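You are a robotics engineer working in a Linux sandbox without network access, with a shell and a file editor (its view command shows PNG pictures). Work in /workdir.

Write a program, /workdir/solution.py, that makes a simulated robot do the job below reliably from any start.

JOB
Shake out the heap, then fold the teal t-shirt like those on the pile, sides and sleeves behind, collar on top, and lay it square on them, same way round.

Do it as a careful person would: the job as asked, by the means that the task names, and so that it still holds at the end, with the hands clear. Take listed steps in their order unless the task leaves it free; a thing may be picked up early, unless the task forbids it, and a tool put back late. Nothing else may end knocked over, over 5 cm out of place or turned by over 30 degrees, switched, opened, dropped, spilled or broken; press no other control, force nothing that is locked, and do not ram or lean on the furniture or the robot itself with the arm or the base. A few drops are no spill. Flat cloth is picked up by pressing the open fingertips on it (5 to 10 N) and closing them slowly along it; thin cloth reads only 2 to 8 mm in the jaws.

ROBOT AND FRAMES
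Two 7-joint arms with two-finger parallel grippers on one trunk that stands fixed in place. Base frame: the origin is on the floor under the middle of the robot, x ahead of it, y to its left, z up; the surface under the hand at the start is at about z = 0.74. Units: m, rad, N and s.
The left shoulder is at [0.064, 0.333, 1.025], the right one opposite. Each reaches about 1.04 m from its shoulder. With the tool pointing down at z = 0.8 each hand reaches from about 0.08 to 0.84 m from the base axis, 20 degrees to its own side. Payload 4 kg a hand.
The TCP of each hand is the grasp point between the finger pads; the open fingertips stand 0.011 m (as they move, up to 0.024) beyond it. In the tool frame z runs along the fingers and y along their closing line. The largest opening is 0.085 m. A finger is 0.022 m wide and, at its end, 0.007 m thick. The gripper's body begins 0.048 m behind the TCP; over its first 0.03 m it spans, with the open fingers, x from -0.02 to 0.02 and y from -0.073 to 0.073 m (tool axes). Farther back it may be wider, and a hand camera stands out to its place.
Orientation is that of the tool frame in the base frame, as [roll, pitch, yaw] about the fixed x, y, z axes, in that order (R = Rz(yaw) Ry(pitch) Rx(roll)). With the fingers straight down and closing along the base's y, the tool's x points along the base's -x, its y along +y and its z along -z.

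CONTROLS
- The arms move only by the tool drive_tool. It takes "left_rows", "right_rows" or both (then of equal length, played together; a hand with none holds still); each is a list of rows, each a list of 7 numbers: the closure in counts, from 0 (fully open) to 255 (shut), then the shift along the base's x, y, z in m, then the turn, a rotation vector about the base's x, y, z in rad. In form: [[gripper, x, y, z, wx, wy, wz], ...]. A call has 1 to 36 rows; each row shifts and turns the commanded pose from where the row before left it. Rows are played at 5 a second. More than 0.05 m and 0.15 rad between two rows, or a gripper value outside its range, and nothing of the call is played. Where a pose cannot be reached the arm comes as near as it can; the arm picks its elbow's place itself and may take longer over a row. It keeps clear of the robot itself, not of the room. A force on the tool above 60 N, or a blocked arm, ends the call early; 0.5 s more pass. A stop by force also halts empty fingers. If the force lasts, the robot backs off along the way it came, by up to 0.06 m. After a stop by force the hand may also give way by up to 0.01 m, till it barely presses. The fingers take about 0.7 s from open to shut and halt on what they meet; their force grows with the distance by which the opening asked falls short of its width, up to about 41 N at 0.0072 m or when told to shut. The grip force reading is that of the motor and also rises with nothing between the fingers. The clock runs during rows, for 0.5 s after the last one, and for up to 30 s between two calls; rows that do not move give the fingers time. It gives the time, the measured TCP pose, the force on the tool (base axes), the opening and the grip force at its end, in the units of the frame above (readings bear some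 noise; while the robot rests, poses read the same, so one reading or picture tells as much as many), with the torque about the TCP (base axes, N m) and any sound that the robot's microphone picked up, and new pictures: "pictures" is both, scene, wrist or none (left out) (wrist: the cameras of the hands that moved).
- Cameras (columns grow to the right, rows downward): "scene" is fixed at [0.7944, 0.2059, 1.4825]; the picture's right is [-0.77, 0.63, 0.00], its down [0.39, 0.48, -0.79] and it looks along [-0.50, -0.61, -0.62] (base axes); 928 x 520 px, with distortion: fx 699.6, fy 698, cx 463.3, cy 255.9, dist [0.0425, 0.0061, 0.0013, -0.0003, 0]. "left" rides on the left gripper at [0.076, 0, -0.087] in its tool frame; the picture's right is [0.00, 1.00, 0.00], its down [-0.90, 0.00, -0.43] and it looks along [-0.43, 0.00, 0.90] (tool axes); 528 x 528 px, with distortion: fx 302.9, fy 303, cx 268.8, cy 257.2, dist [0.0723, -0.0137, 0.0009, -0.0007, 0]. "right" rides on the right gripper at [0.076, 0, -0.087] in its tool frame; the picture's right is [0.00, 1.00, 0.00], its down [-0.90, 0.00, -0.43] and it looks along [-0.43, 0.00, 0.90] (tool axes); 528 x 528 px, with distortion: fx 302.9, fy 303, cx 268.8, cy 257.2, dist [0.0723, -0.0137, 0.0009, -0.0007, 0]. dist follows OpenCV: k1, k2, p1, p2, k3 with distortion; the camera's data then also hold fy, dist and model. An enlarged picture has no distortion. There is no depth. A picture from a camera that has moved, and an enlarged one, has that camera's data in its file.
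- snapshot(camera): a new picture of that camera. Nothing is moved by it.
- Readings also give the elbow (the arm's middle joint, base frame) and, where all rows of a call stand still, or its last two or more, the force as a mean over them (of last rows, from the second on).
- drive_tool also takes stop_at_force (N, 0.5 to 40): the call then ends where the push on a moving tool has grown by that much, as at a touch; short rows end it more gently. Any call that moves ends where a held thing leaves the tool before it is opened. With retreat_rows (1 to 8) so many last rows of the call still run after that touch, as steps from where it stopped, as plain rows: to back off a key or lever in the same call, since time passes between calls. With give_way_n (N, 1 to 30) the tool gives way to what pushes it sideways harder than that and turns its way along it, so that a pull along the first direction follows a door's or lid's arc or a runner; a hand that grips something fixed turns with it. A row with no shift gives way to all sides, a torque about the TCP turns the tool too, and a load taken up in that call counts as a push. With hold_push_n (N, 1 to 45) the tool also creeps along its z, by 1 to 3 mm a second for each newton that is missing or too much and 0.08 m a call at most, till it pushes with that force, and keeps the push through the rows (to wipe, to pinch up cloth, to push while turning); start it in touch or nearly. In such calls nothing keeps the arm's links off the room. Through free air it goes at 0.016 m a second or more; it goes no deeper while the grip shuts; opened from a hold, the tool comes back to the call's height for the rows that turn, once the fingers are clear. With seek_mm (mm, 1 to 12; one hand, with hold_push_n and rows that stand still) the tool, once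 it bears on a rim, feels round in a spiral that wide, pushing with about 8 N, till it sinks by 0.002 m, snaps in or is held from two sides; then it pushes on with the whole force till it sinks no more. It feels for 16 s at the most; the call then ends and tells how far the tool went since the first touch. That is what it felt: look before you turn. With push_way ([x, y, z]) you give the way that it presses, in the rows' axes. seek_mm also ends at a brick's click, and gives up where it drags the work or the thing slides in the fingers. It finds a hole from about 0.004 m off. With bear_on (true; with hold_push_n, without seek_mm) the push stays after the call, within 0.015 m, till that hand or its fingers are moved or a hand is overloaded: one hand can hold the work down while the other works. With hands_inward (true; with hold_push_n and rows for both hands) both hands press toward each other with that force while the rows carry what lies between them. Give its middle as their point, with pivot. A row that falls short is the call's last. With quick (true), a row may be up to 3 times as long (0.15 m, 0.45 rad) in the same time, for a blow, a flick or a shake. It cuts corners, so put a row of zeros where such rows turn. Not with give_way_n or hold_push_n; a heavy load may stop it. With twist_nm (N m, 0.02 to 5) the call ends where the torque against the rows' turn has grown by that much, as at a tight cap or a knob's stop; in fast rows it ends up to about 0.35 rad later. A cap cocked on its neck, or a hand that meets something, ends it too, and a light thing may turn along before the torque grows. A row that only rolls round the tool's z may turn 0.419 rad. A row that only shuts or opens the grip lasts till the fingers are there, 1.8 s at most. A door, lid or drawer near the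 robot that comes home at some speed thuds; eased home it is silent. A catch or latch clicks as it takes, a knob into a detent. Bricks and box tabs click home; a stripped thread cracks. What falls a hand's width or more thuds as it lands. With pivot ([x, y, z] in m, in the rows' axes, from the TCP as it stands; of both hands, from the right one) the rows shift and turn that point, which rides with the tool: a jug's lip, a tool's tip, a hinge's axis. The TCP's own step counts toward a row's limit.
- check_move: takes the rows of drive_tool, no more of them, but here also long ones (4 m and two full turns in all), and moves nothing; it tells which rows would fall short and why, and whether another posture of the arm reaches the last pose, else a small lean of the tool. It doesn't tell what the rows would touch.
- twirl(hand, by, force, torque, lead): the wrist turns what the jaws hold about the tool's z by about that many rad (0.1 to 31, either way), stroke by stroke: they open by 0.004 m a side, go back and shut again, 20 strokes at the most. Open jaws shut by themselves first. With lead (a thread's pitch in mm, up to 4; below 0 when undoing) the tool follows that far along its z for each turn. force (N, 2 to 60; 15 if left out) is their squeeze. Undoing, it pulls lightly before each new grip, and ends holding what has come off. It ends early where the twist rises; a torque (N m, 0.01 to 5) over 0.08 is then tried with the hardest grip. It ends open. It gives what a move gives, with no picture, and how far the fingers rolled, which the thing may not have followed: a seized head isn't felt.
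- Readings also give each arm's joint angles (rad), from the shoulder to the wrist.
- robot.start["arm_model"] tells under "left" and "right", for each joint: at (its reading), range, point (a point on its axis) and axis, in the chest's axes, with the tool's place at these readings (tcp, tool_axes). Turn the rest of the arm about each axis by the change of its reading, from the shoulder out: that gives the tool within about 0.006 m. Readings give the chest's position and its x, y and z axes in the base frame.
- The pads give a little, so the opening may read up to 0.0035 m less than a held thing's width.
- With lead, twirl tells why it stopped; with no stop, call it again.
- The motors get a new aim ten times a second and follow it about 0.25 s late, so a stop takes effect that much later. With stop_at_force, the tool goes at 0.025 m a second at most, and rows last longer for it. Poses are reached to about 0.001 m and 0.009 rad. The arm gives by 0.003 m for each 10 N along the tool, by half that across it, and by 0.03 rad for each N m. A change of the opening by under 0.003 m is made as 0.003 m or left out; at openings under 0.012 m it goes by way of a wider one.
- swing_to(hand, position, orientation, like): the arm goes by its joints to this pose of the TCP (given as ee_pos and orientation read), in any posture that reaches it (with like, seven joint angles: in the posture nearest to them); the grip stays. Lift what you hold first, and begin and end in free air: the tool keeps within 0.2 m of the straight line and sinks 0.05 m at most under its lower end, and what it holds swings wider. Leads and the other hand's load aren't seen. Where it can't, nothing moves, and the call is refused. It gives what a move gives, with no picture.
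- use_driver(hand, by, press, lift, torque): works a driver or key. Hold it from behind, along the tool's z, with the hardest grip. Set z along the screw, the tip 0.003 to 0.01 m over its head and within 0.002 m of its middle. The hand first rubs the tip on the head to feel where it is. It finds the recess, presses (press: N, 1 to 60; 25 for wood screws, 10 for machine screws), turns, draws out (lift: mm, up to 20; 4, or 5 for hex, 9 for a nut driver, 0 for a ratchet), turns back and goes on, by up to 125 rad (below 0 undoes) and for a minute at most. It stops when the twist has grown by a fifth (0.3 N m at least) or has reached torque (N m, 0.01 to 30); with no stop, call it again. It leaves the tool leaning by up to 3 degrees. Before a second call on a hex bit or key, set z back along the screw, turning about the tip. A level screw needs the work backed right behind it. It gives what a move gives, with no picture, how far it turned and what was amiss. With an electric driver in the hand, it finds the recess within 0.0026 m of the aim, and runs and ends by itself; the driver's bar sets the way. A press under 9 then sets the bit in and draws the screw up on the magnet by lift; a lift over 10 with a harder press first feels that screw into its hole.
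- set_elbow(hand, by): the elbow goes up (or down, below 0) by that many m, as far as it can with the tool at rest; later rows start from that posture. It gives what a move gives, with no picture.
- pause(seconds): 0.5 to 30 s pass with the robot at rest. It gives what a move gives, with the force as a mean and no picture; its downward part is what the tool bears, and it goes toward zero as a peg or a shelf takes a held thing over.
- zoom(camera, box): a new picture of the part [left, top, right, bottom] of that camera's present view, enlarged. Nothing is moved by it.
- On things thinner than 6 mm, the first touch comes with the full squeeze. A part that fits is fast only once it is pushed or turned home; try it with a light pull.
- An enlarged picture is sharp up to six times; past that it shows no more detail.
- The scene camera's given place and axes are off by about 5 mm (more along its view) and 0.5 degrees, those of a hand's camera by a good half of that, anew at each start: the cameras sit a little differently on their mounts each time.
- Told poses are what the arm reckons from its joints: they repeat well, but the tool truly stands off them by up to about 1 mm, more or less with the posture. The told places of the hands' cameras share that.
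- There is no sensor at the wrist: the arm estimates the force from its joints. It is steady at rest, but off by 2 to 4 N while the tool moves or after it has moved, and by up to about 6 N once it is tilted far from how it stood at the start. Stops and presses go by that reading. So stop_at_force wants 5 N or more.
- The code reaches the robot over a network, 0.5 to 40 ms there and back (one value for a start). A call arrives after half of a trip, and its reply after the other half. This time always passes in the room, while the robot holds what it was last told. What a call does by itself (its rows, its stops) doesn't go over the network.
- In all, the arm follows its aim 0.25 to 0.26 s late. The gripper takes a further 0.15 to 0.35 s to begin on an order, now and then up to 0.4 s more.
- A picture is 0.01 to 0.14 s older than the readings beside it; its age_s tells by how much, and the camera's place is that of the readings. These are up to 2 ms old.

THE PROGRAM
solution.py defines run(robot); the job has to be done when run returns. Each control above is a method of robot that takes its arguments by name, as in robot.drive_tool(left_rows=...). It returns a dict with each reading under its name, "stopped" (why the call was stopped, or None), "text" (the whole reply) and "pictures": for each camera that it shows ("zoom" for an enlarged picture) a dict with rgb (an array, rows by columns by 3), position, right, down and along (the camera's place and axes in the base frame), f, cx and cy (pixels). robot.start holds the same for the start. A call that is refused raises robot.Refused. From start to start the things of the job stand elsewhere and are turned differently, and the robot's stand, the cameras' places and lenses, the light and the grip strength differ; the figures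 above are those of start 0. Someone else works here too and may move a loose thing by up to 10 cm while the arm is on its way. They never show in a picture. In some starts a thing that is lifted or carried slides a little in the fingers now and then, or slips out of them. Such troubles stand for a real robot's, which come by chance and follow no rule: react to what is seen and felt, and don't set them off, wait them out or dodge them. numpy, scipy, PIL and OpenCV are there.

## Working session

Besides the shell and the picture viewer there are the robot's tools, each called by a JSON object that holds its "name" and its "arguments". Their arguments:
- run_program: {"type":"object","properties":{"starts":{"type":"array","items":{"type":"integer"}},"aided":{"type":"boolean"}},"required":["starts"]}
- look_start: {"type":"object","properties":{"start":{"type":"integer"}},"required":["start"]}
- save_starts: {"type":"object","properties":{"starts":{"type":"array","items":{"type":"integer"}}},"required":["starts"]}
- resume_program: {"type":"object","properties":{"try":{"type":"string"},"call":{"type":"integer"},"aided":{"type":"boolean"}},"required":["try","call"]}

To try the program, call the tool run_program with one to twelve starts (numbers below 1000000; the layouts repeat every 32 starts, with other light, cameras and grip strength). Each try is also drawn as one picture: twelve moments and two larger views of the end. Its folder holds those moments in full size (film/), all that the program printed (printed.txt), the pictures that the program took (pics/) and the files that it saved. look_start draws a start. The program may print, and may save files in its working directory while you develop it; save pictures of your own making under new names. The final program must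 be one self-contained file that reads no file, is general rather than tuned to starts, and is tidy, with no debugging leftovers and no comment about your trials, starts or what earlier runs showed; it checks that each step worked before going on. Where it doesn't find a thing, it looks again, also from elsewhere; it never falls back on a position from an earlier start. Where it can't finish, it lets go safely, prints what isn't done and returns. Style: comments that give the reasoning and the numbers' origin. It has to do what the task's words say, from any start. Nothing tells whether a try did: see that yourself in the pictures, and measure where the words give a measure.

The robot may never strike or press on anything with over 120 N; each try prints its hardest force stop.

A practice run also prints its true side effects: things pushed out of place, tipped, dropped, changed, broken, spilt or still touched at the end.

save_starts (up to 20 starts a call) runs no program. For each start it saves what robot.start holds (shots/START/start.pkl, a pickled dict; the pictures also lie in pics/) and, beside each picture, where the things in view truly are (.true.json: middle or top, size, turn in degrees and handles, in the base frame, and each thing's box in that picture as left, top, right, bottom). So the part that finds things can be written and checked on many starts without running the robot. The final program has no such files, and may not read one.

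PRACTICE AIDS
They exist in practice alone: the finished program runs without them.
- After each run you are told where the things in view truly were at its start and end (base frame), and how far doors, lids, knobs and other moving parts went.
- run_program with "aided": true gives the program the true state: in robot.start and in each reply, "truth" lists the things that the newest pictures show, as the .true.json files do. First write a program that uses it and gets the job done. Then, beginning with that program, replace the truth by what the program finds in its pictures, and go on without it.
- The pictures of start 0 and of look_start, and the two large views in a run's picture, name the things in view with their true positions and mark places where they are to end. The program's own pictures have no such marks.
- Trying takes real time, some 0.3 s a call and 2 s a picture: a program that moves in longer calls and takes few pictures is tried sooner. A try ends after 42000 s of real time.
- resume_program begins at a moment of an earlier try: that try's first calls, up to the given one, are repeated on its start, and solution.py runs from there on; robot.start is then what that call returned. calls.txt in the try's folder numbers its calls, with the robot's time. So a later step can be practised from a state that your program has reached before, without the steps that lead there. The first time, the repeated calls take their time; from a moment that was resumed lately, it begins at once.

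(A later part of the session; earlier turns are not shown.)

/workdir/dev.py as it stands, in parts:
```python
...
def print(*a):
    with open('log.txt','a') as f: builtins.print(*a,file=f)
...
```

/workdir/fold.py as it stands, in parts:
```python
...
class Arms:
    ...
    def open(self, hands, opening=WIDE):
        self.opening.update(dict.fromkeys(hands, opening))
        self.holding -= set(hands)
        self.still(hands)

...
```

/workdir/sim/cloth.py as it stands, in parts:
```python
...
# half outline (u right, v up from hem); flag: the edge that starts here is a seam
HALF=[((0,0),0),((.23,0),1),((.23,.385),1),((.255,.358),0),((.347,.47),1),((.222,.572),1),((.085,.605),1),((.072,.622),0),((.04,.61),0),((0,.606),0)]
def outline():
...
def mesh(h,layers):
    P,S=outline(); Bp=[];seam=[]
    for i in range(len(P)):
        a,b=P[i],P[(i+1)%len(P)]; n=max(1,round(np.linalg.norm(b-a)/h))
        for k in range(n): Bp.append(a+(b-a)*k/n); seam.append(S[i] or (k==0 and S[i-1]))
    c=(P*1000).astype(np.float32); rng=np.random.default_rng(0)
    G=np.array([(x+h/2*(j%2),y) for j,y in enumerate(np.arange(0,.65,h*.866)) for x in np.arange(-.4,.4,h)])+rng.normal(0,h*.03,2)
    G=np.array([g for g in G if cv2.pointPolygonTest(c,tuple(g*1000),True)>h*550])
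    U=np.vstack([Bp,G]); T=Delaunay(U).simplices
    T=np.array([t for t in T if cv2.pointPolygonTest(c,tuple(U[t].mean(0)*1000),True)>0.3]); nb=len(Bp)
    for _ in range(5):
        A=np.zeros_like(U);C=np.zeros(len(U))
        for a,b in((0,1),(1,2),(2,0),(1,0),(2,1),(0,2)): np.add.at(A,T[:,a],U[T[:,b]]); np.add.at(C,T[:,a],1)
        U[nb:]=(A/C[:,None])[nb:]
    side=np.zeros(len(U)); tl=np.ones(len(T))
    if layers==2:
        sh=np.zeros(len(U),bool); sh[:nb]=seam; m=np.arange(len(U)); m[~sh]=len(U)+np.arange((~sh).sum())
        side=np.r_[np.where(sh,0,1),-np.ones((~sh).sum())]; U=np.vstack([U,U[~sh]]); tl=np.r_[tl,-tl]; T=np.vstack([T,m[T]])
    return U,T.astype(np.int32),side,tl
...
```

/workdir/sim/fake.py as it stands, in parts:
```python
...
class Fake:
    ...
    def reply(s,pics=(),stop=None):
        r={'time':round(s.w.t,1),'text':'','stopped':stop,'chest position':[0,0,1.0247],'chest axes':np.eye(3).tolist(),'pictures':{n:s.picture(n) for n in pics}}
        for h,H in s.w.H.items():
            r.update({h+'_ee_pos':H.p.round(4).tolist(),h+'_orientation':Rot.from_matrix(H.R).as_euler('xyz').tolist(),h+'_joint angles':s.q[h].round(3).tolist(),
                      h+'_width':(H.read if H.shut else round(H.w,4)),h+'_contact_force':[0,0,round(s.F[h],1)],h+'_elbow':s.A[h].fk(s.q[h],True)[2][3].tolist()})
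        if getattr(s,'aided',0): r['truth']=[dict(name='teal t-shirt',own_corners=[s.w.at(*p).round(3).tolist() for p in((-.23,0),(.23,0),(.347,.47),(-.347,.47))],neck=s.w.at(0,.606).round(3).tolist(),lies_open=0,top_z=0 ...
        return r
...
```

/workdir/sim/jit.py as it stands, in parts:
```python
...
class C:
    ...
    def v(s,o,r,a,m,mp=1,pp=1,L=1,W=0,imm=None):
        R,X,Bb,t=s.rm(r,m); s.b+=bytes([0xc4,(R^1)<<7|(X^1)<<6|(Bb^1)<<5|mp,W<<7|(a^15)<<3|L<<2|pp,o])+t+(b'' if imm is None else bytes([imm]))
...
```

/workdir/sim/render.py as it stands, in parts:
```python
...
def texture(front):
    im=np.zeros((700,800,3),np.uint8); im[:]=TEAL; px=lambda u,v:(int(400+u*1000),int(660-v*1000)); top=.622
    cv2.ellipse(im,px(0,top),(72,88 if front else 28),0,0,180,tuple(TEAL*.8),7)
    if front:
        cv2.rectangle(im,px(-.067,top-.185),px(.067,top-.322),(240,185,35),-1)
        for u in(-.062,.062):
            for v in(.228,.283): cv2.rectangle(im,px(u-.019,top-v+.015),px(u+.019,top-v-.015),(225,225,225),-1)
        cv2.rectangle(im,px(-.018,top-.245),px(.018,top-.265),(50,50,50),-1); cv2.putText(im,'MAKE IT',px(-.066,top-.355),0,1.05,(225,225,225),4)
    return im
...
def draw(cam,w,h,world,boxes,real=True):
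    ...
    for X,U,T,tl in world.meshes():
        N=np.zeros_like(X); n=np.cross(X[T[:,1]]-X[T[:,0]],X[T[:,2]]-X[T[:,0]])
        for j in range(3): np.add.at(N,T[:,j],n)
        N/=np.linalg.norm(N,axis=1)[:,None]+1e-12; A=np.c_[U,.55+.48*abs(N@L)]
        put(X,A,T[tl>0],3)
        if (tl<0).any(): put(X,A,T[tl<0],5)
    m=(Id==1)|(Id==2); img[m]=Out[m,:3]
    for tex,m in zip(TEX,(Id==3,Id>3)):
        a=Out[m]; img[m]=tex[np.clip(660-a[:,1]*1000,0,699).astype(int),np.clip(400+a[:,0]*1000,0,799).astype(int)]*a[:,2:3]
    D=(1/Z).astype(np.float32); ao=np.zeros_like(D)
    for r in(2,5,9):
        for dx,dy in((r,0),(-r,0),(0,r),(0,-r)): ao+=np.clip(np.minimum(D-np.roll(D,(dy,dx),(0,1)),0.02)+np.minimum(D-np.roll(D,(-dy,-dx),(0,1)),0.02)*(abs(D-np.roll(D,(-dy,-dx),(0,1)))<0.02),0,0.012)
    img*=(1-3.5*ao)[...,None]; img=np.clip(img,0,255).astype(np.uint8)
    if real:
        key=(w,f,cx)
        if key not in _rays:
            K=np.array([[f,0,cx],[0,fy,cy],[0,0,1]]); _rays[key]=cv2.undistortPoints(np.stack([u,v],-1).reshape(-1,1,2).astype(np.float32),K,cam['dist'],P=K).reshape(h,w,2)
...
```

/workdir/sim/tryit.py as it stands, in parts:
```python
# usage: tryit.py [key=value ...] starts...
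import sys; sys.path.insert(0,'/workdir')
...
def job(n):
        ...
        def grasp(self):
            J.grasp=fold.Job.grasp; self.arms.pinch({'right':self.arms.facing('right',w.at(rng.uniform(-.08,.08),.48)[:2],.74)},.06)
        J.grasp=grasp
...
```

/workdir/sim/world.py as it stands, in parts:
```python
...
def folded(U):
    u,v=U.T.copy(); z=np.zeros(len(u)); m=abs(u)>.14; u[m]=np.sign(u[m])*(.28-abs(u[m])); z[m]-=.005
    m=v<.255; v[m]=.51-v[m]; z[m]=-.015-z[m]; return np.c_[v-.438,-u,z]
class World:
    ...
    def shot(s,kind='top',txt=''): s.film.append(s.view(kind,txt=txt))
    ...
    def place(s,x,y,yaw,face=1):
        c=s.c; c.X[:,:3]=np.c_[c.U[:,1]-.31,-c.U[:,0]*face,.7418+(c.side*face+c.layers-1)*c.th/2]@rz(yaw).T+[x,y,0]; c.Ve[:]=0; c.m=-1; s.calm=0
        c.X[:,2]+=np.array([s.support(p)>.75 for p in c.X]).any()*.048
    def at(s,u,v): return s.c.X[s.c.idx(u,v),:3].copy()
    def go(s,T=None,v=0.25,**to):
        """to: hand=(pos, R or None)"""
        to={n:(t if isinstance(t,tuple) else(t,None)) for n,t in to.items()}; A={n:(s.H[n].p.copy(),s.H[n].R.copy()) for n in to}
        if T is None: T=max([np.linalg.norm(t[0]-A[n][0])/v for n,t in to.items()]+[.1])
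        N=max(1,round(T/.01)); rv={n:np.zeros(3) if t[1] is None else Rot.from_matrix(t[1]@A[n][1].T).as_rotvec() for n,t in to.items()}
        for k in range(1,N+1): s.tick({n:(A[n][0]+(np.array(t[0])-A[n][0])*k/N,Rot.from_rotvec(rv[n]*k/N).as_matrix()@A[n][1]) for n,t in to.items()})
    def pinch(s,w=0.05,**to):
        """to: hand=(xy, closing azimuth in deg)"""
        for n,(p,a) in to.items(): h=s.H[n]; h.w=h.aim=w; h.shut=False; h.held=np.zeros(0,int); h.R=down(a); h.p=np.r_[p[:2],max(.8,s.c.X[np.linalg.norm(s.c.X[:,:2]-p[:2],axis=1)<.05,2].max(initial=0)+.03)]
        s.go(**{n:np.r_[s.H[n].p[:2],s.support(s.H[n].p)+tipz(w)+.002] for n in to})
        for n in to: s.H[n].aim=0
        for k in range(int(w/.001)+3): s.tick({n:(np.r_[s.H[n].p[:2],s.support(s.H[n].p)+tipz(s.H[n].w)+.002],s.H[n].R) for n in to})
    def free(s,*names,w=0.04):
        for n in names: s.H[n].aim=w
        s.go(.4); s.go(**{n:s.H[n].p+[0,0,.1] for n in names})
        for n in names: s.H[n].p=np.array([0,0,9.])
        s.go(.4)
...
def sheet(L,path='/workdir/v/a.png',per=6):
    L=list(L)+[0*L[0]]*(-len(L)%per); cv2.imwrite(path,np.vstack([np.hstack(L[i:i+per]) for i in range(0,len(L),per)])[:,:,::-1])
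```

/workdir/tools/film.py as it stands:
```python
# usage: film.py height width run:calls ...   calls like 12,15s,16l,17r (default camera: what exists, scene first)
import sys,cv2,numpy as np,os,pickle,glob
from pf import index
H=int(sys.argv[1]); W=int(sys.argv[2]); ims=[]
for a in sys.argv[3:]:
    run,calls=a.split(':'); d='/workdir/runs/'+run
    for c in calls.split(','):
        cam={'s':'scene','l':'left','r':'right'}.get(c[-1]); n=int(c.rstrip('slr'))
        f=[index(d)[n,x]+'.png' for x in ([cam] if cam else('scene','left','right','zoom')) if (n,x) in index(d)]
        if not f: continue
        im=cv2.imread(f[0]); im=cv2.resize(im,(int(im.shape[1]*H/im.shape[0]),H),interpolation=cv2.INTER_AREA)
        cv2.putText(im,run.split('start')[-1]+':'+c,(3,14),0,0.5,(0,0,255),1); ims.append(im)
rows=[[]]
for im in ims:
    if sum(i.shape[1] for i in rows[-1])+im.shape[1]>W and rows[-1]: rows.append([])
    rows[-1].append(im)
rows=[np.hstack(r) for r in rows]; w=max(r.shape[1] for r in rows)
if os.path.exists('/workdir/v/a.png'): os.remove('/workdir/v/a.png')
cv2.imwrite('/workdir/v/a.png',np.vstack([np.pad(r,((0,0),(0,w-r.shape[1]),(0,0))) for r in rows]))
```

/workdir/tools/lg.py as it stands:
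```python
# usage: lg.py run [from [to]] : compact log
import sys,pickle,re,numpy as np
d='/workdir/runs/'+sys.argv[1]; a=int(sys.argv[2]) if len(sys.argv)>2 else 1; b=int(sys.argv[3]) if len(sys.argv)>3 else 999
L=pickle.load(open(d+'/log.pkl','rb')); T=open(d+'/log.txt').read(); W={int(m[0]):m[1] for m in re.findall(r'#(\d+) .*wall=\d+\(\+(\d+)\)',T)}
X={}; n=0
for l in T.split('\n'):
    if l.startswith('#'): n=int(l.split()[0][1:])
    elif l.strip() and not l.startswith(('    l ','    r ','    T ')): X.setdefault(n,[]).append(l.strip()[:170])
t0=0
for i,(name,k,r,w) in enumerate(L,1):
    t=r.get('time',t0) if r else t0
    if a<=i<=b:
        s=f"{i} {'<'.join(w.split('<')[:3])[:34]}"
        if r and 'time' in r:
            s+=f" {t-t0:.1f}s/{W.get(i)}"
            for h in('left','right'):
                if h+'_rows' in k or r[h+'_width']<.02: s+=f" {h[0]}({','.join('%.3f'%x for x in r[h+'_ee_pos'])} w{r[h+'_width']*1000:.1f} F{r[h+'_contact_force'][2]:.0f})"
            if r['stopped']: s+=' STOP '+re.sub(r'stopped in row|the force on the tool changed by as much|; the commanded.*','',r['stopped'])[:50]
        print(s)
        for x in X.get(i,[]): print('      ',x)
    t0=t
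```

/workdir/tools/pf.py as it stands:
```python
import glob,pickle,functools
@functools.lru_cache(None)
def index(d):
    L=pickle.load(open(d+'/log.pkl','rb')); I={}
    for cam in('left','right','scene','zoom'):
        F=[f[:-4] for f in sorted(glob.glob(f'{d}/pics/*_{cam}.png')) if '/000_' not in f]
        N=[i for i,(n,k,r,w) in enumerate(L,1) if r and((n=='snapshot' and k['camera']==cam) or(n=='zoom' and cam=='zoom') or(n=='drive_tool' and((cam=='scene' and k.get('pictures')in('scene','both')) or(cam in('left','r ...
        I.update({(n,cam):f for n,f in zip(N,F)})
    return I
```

View /workdir/v/a.png

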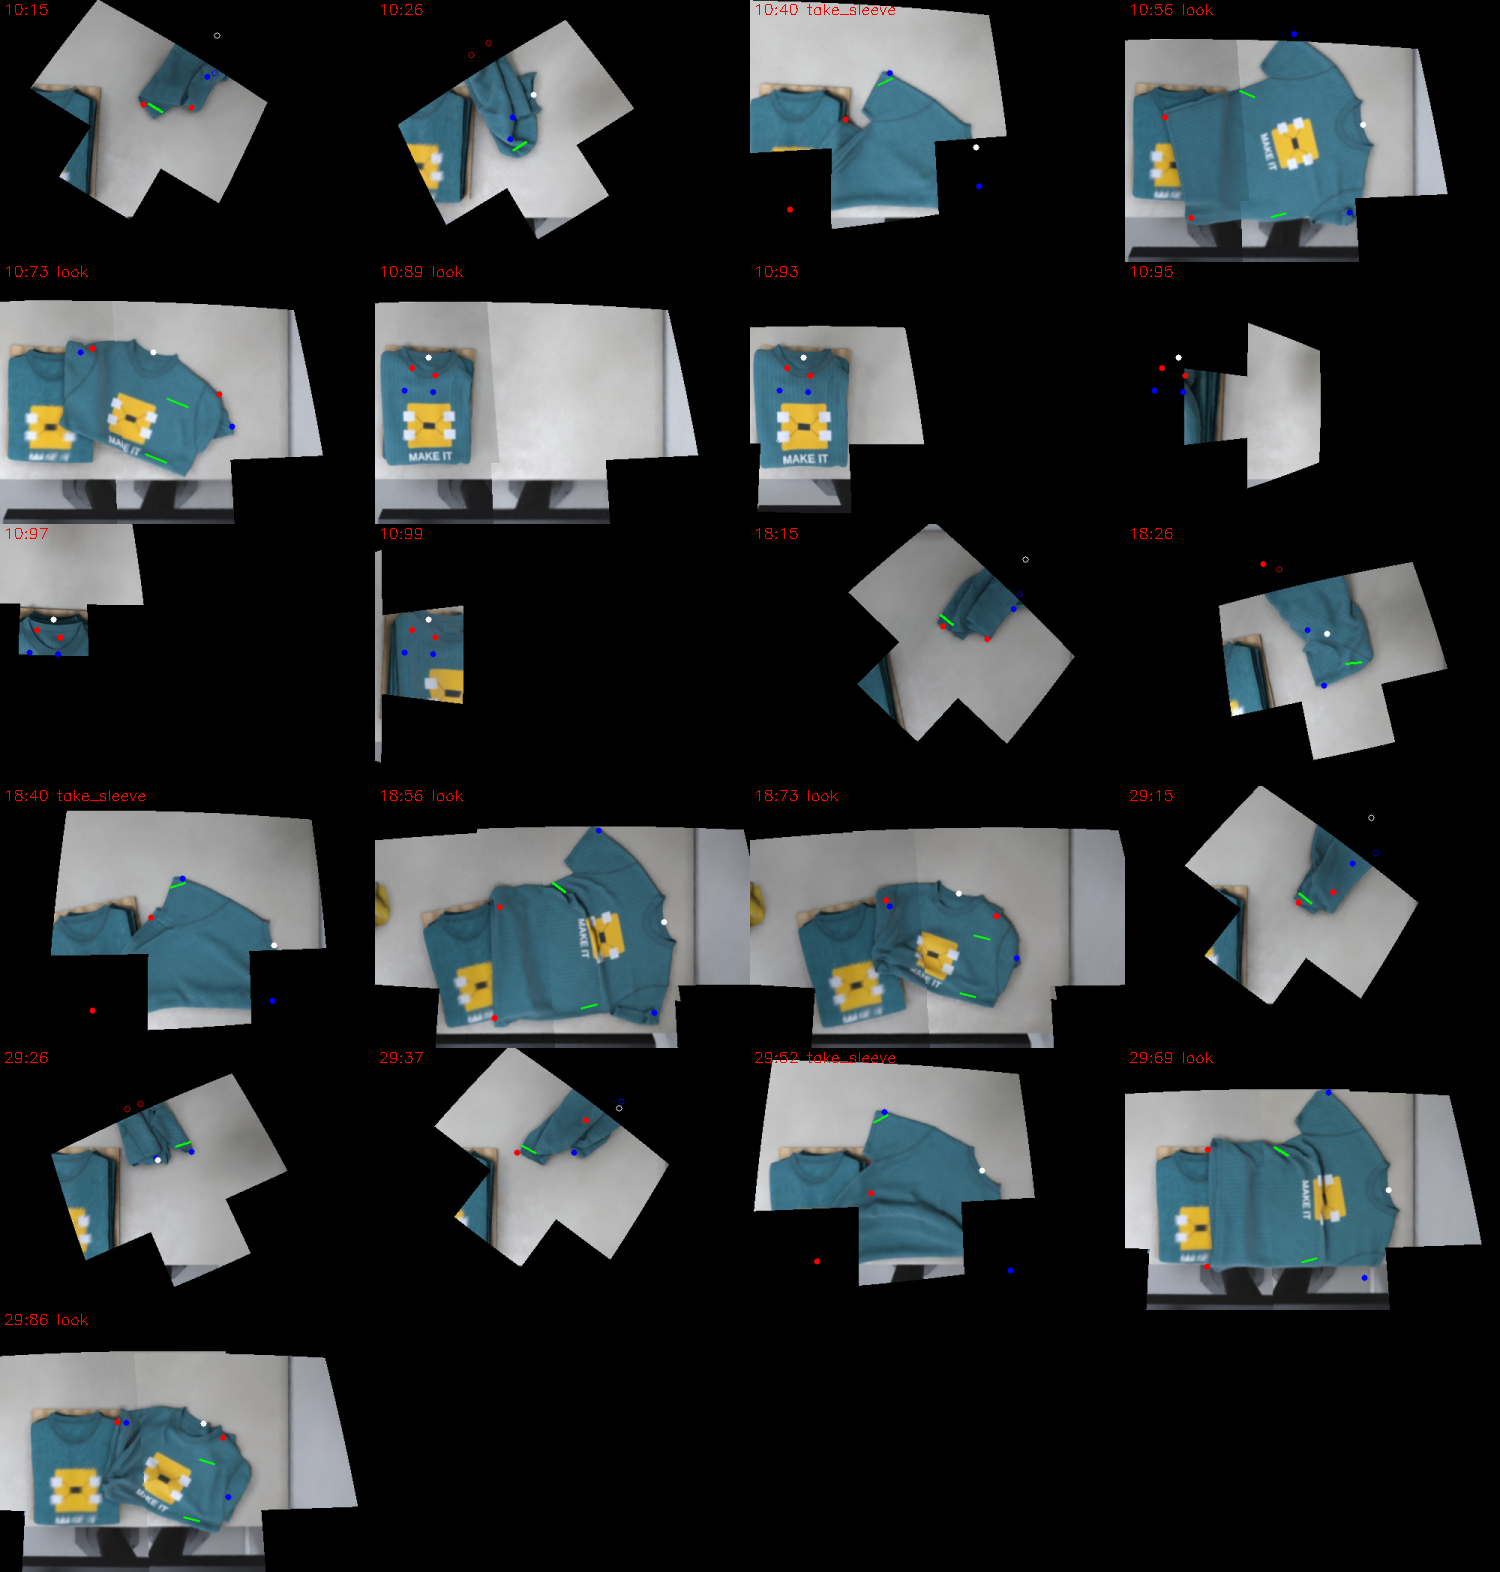

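```bash
cd /workdir/sim; cp ../fold.py ../v/fold_013b.py
python - <<'E'
import re
def rep(f,a,b,n=1):
    s=open(f).read(); assert a in s,(f,a); open(f,'w').write(s.replace(a,b))
rep('cloth.py',"HALF=[((0,0),0),((.23,0),1),((.23,.385),1),((.255,.358),0),((.347,.47),1),((.222,.572),1),((.085,.605),1),((.072,.622),0),((.04,.61),0),((0,.606),0)]",
"HALF=[((0,0),0),((.23,0),1),((.23,.378),1),((.278,.357),0),((.36,.49),1),((.222,.607),1),((.085,.64),1),((.072,.657),0),((.04,.643),0),((0,.641),0)]")
rep('cloth.py',"np.arange(0,.65,h*.866)","np.arange(0,.68,h*.866)")
rep('world.py',"m=v<.255; v[m]=.51-v[m]; z[m]=-.015-z[m]; return np.c_[v-.438,-u,z]","m=v<.29; v[m]=.58-v[m]; z[m]=-.015-z[m]; return np.c_[v-.473,-u,z]")
rep('world.py',"c.U[:,1]-.31,","c.U[:,1]-.33,")
rep('render.py',"top=.622","top=.657"); rep('render.py',"660-v*1000","690-v*1000"); rep('render.py',"660-a[:,1]*1000","690-a[:,1]*1000")
rep('fake.py',"(.347,.47),(-.347,.47)","(.36,.49),(-.36,.49)"); rep('fake.py',"s.w.at(0,.606)","s.w.at(0,.641)")
rep('tryit.py',"rng.uniform(-.08,.08),.48","rng.uniform(-.08,.08),.54")
E
cat t10.py t11.py; cd ../tools; python lg.py 013_start18 44 58 | cut -c1-230
```

```text
from world import *
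from multiprocessing import Pool
A=np.array
def job(a):
    c,layers,sl,extra=a; w=World(wall=-.5,pile=(.43,.2,0),c=c,layers=layers,h=.0115 if layers==1 else .013); w.pile[1]=.9
    w.place(.6,-.1,-np.pi/2,-1); w.go(.3)
    sg=1 if w.at(.2,.02)[0]>w.at(-.2,.02)[0] else -1
    P=[w.at(sg*.21,.025),w.at(sg*sl[0],sl[1])]; d=np.linalg.norm(P[0]-P[1])+extra
    w.pinch(.045,left=(P[0],70),right=(P[1],90)); y=-.35; w.pile[1]=.2
    to=lambda x,z,**k:w.go(left=A([x,y+d,z+.022]),right=A([x,y,z+.022]),**k)
    w.pile[1]=.9; to(.8,1.1); to(.92,1.46); w.pile[1]=.2
    for z in(1.36,1.46,1.36,1.46): to(.92,z,T=.2)
    w.go(.5); w.shot('side',str(a)); w.shot('back'); print(a,'low',(1.46-w.c.X[:,2].min()).round(3),'d',d.round(3))
    to(.95,1.41); to(.75,1.24); to(.45,.95); to(.27,.81); w.shot('side')
    w.free('left','right'); w.go(.3); w.shot(); w.shot('side')
    return w.film
if __name__=='__main__':
    T=(.322,.465); M=(.295,.43)
    with Pool(2) as p: R=p.map(job,[(.018,1,T,0),(.028,1,T,0),(.022,2,T,0),(.022,1,T,.02),(.022,1,M,0),(.022,1,T,-.02)],1)
    sheet([cv2.resize(i,(300,300),interpolation=cv2.INTER_AREA) for i in sum(R,[])],per=5)
from world import *
from multiprocessing import Pool
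A=np.array
def job(a):
    c,both,uv=a; w=World(wall=-.9,pile=(.43,.9,0),c=c,layers=2,h=.013); w.place(.6,-.1,-np.pi/2,1); w.go(.2); C=w.c
    m=(np.linalg.norm(C.U-uv,axis=1)<.012)&((C.side>0)|both); h=w.H['right']; h.R=down(90); h.p=np.r_[C.X[m,:2].mean(0),.765]; w.attach('right',np.where(m)[0])
    h.loc=h.loc*[1,.3,1]+[0,0,-.012]
    w.go(right=A([.6,-.1,1.5]),v=.35)
    for z in(1.4,1.5,1.4,1.5): w.go(right=A([.6,-.1,z]),T=.2)
    w.go(.6); z=1.5; print(a,'H',[round(z-w.at(s*.23,0)[2],2) for s in(-1,1)],'S',[round(z-w.at(s*.3,.42)[2],2) for s in(-1,1)],'neck',round(z-w.at(0,.606)[2],2),'mean',round(z-C.X[:,2].mean(),2),flush=True); w.shot('side',str(a)); return w.film
if __name__=='__main__':
    with Pool(2) as p: R=p.map(job,[(.022,0,(.02,.33)),(.022,1,(.02,.33)),(.028,0,(.02,.33)),(.028,1,(.02,.33))],1)
44 shut<pinch<pinch 6.2s/321 l(0.281,0.162,0.827 w4.0 F1) r(0.692,-0.119,0.766 w5.2 F9)
45 move<lay<lay_flat 2.6s/153 l(0.526,0.115,1.187 w4.0 F-2) r(0.740,-0.270,1.146 w4.8 F0)
46 move<lay<lay_flat 2.2s/110 l(0.799,0.067,1.512 w4.0 F-3) r(0.799,-0.440,1.514 w4.8 F-1)
47 move<shake<lay 2.0s/81 l(0.800,0.067,1.511 w4.0 F-2) r(0.799,-0.440,1.512 w4.8 F-0)
48 move<carry<lay 2.1s/88 l(0.929,0.066,1.407 w4.0 F-3) r(0.927,-0.441,1.413 w4.8 F1)
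49 move<carry<lay 2.9s/123 l(0.608,0.062,1.136 w4.0 F-1) r(0.610,-0.443,1.137 w4.8 F2)
50 move<carry<lay 3.6s/206 l(0.260,0.060,0.826 w4.0 F0) r(0.262,-0.444,0.812 w4.8 F-1)
51 still<open<release 2.2s/114 l(0.260,0.060,0.827 w35.2 F-1) r(0.262,-0.443,0.811 w34.8 F-1)
52 move<release<lay_flat 1.0s/46 l(0.260,0.059,0.926 w35.2 F-0) r(0.260,-0.444,0.912 w34.8 F1)
53 move<look 1.9s/15 l(0.499,0.118,1.075 w84.8 F-1) r(0.528,-0.322,1.061 w84.8 F1)
54 swing<look 2.1s/7
55 swing<look 2.3s/8
56 photo<take_photos<look
57 photo<take_photos<look
       halved at [  0.538  -0.29  143.726], outline 0.24, hem 0.79, print [[ 0.523 -0.297]]
       shirt at [  0.516  -0.26  -75.531], outline 0.52, body 0.99, print [[ 0.523 -0.297]]
       face up True, near sleeve 0.98, near False, far True
58 swing<fold_across<step 4.3s/14
```

```bash
cd /workdir/tools; python film.py 260 1400 013_start18:45,46,47,48,49,50,51,52,53 013_start29:58,59,60,61,62,63,64,65,66 013_start10:45,46,47,48,49,50,51,52,53 && echo ok
```

```text
ok
```

View /workdir/v/a.png

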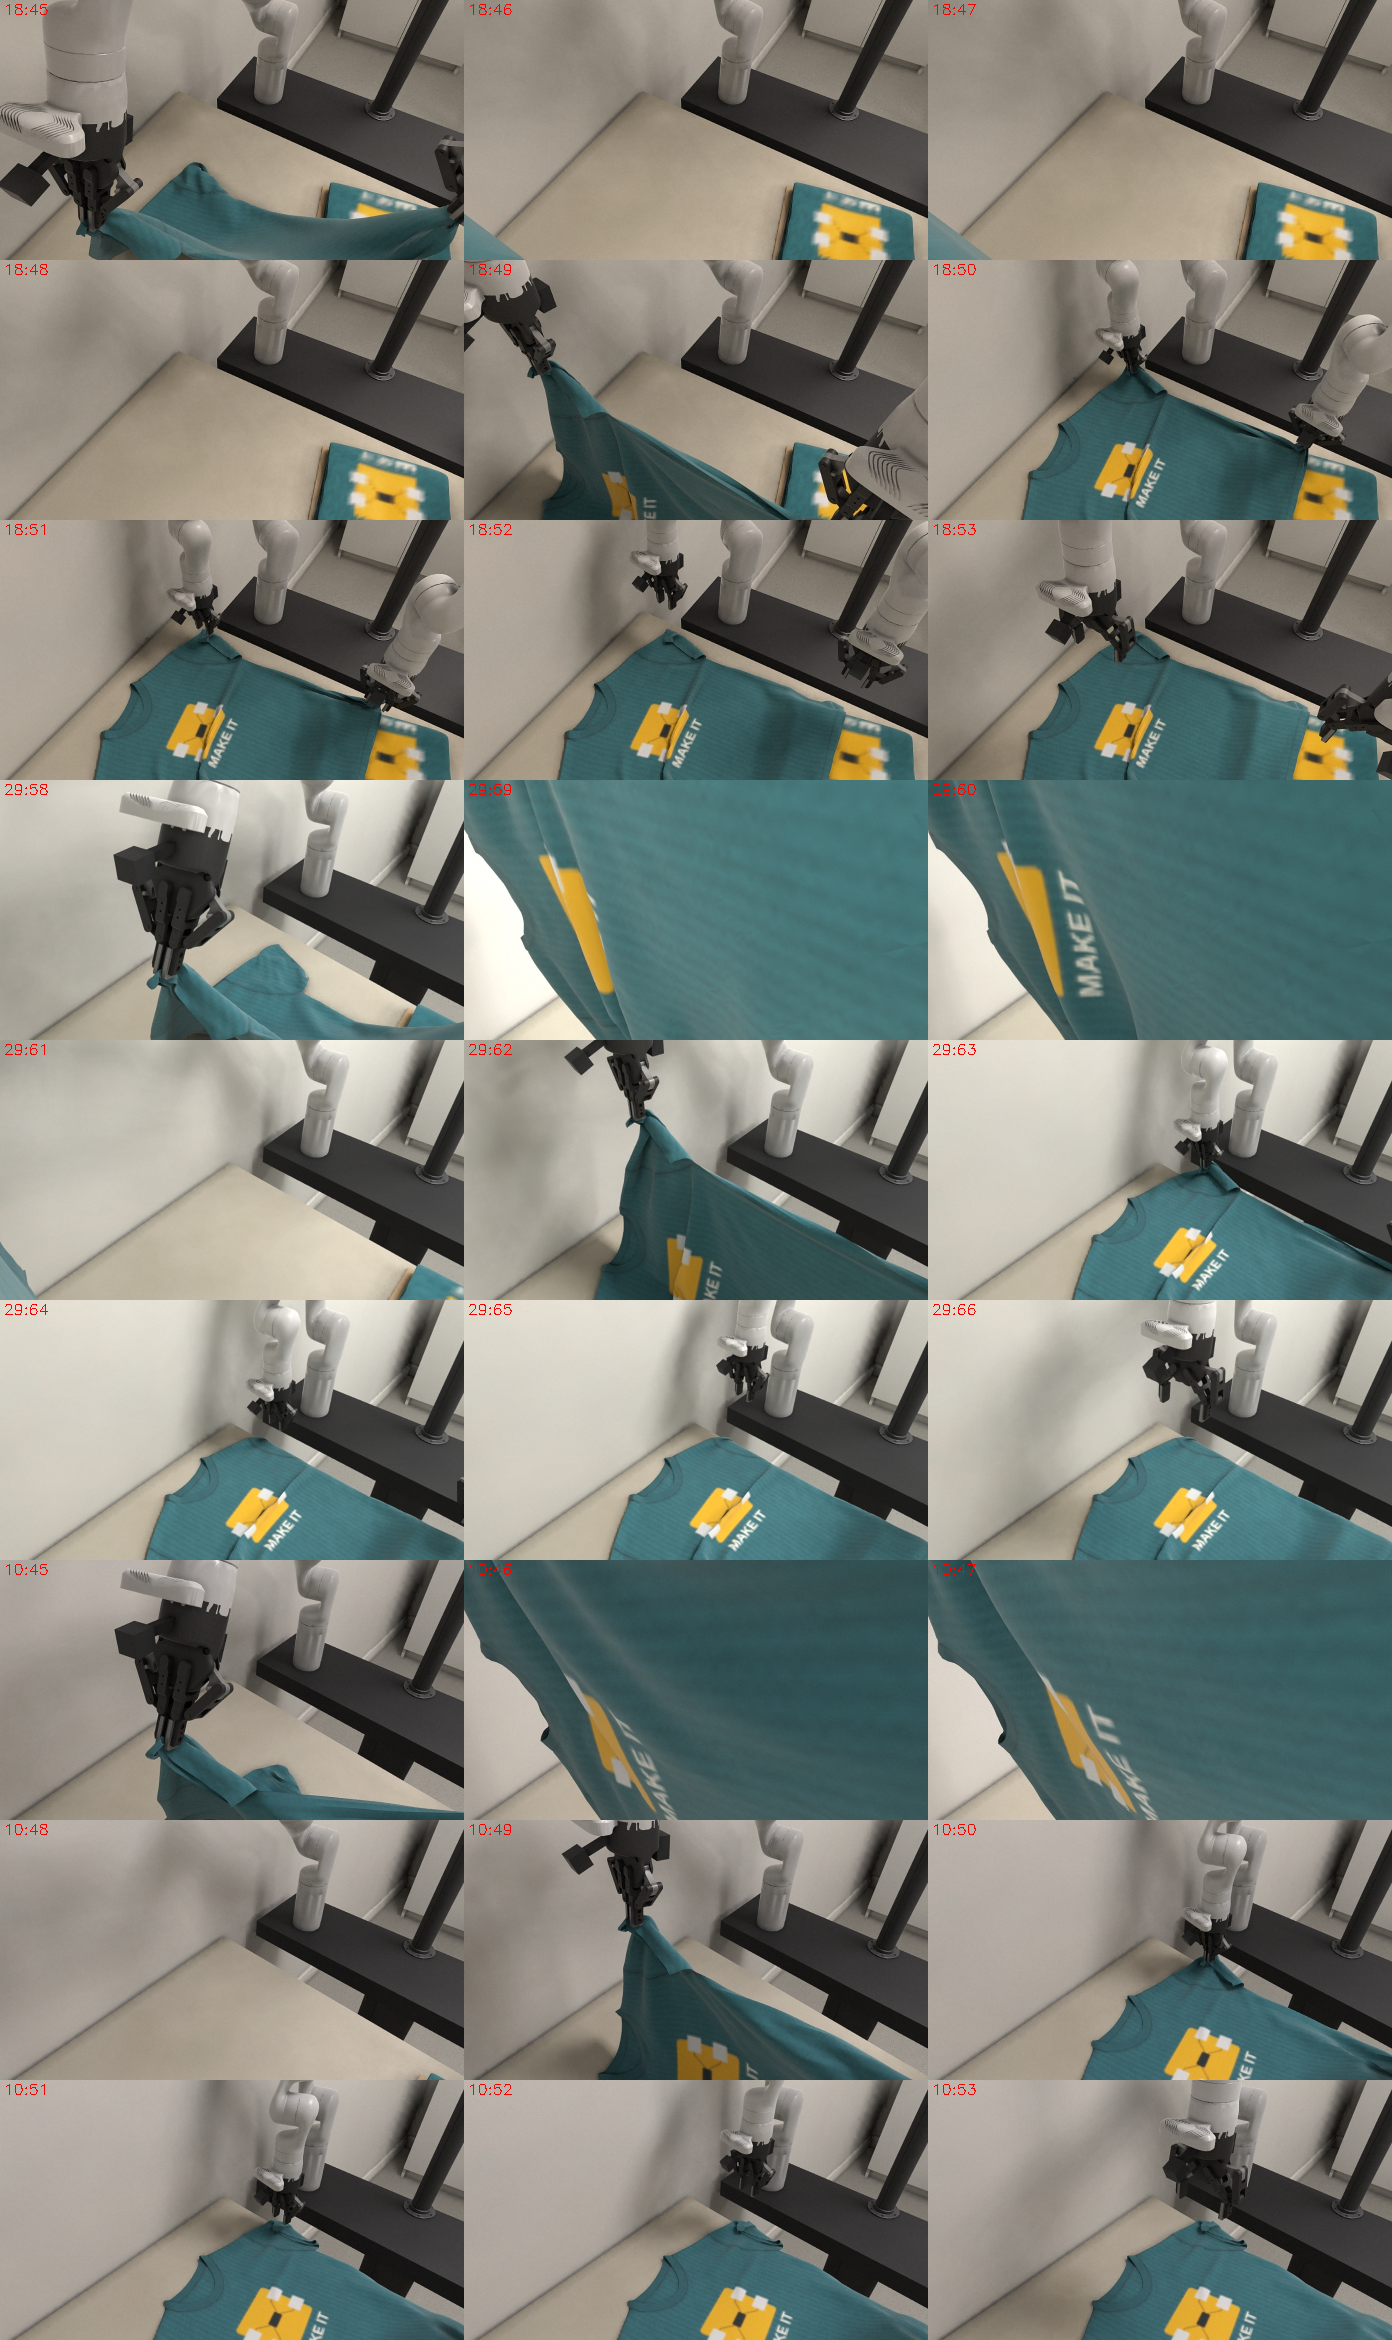

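```bash
cd /workdir/sim; cat > t12.py <<'E'
from world import *
from multiprocessing import Pool
A=np.array
def job(a):
    c,layers,extra=a; w=World(wall=-.6,pile=(.43,.2,0),c=c,layers=layers,h=.0115 if layers==1 else .013,mu=.9,mus=.7); w.pile[1]=.9
    w.place(.6,-.1,-np.pi/2,-1); w.go(.3)
    sg=1 if w.at(.2,.02)[0]>w.at(-.2,.02)[0] else -1
    P=[w.at(sg*.215,.015),w.at(sg*.342,.482)]
    w.pinch(.04,left=(P[0],70),right=(P[1],90)); y=-.35
    U=[w.c.U[w.H[h].held].mean(0) for h in('left','right')]; flat=np.linalg.norm(U[0]-U[1]); d=flat+extra
    to=lambda x,z,**k:w.go(left=A([x,y+d,z+.022]),right=A([x,y,z+.022]),**k)
    to(.8,1.1); to(.8,1.51); w.pile[1]=.2
    for z in(1.41,1.51,1.41,1.51): to(.8,z,T=.2)
    w.go(.5); w.shot('back',str(a)); print(a,'low',(1.51-w.c.X[:,2].min()).round(3),'d',d.round(3),U,flush=True)
    to(.95,1.41); w.go(.5); far,end=.95,.3
    for s,z in((.3,.5),(.73,.215),(1,.05)): to(far+s*(end-far),.74+z)
    w.free('left','right'); w.go(.3); w.shot(); w.shot('side')
    return w.film
if __name__=='__main__':
    with Pool(2) as p: R=p.map(job,[(.024,1,e) for e in(.03,.01,-.01,-.03,-.05,-.07)]+[(.022,2,.02),(.022,2,-.04)],1)
    sheet([cv2.resize(i,(260,260),interpolation=cv2.INTER_AREA) for i in sum(R,[])],per=6)
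E
time timeout 560 python t12.py
```

```text
(0.024, 1, 0.01) low 0.65 d 0.501 [array([0.21484595, 0.01185673]), array([0.34106461, 0.48615121])]
(0.024, 1, 0.03) low 0.646 d 0.521 [array([0.21484595, 0.01185673]), array([0.34106461, 0.48615121])]
(0.024, 1, -0.01) low 0.671 d 0.481 [array([0.21484595, 0.01185673]), array([0.34106461, 0.48615121])]
(0.024, 1, -0.03) low 0.646 d 0.461 [array([0.21484595, 0.01185673]), array([0.34106461, 0.48615121])]
(0.024, 1, -0.05) low 0.612 d 0.441 [array([0.21484595, 0.01185673]), array([0.34106461, 0.48615121])]
(0.024, 1, -0.07) low 0.631 d 0.421 [array([0.21484595, 0.01185673]), array([0.34106461, 0.48615121])]
(0.022, 2, -0.04) low 0.666 d 0.44 [array([0.22124752, 0.01755817]), array([0.33733295, 0.48342424])]
(0.022, 2, 0.02) low 0.649 d 0.5 [array([0.22124752, 0.01755817]), array([0.33733295, 0.48342424])]
real	0m45.785s
user	1m29.959s
sys	0m0.128s
```

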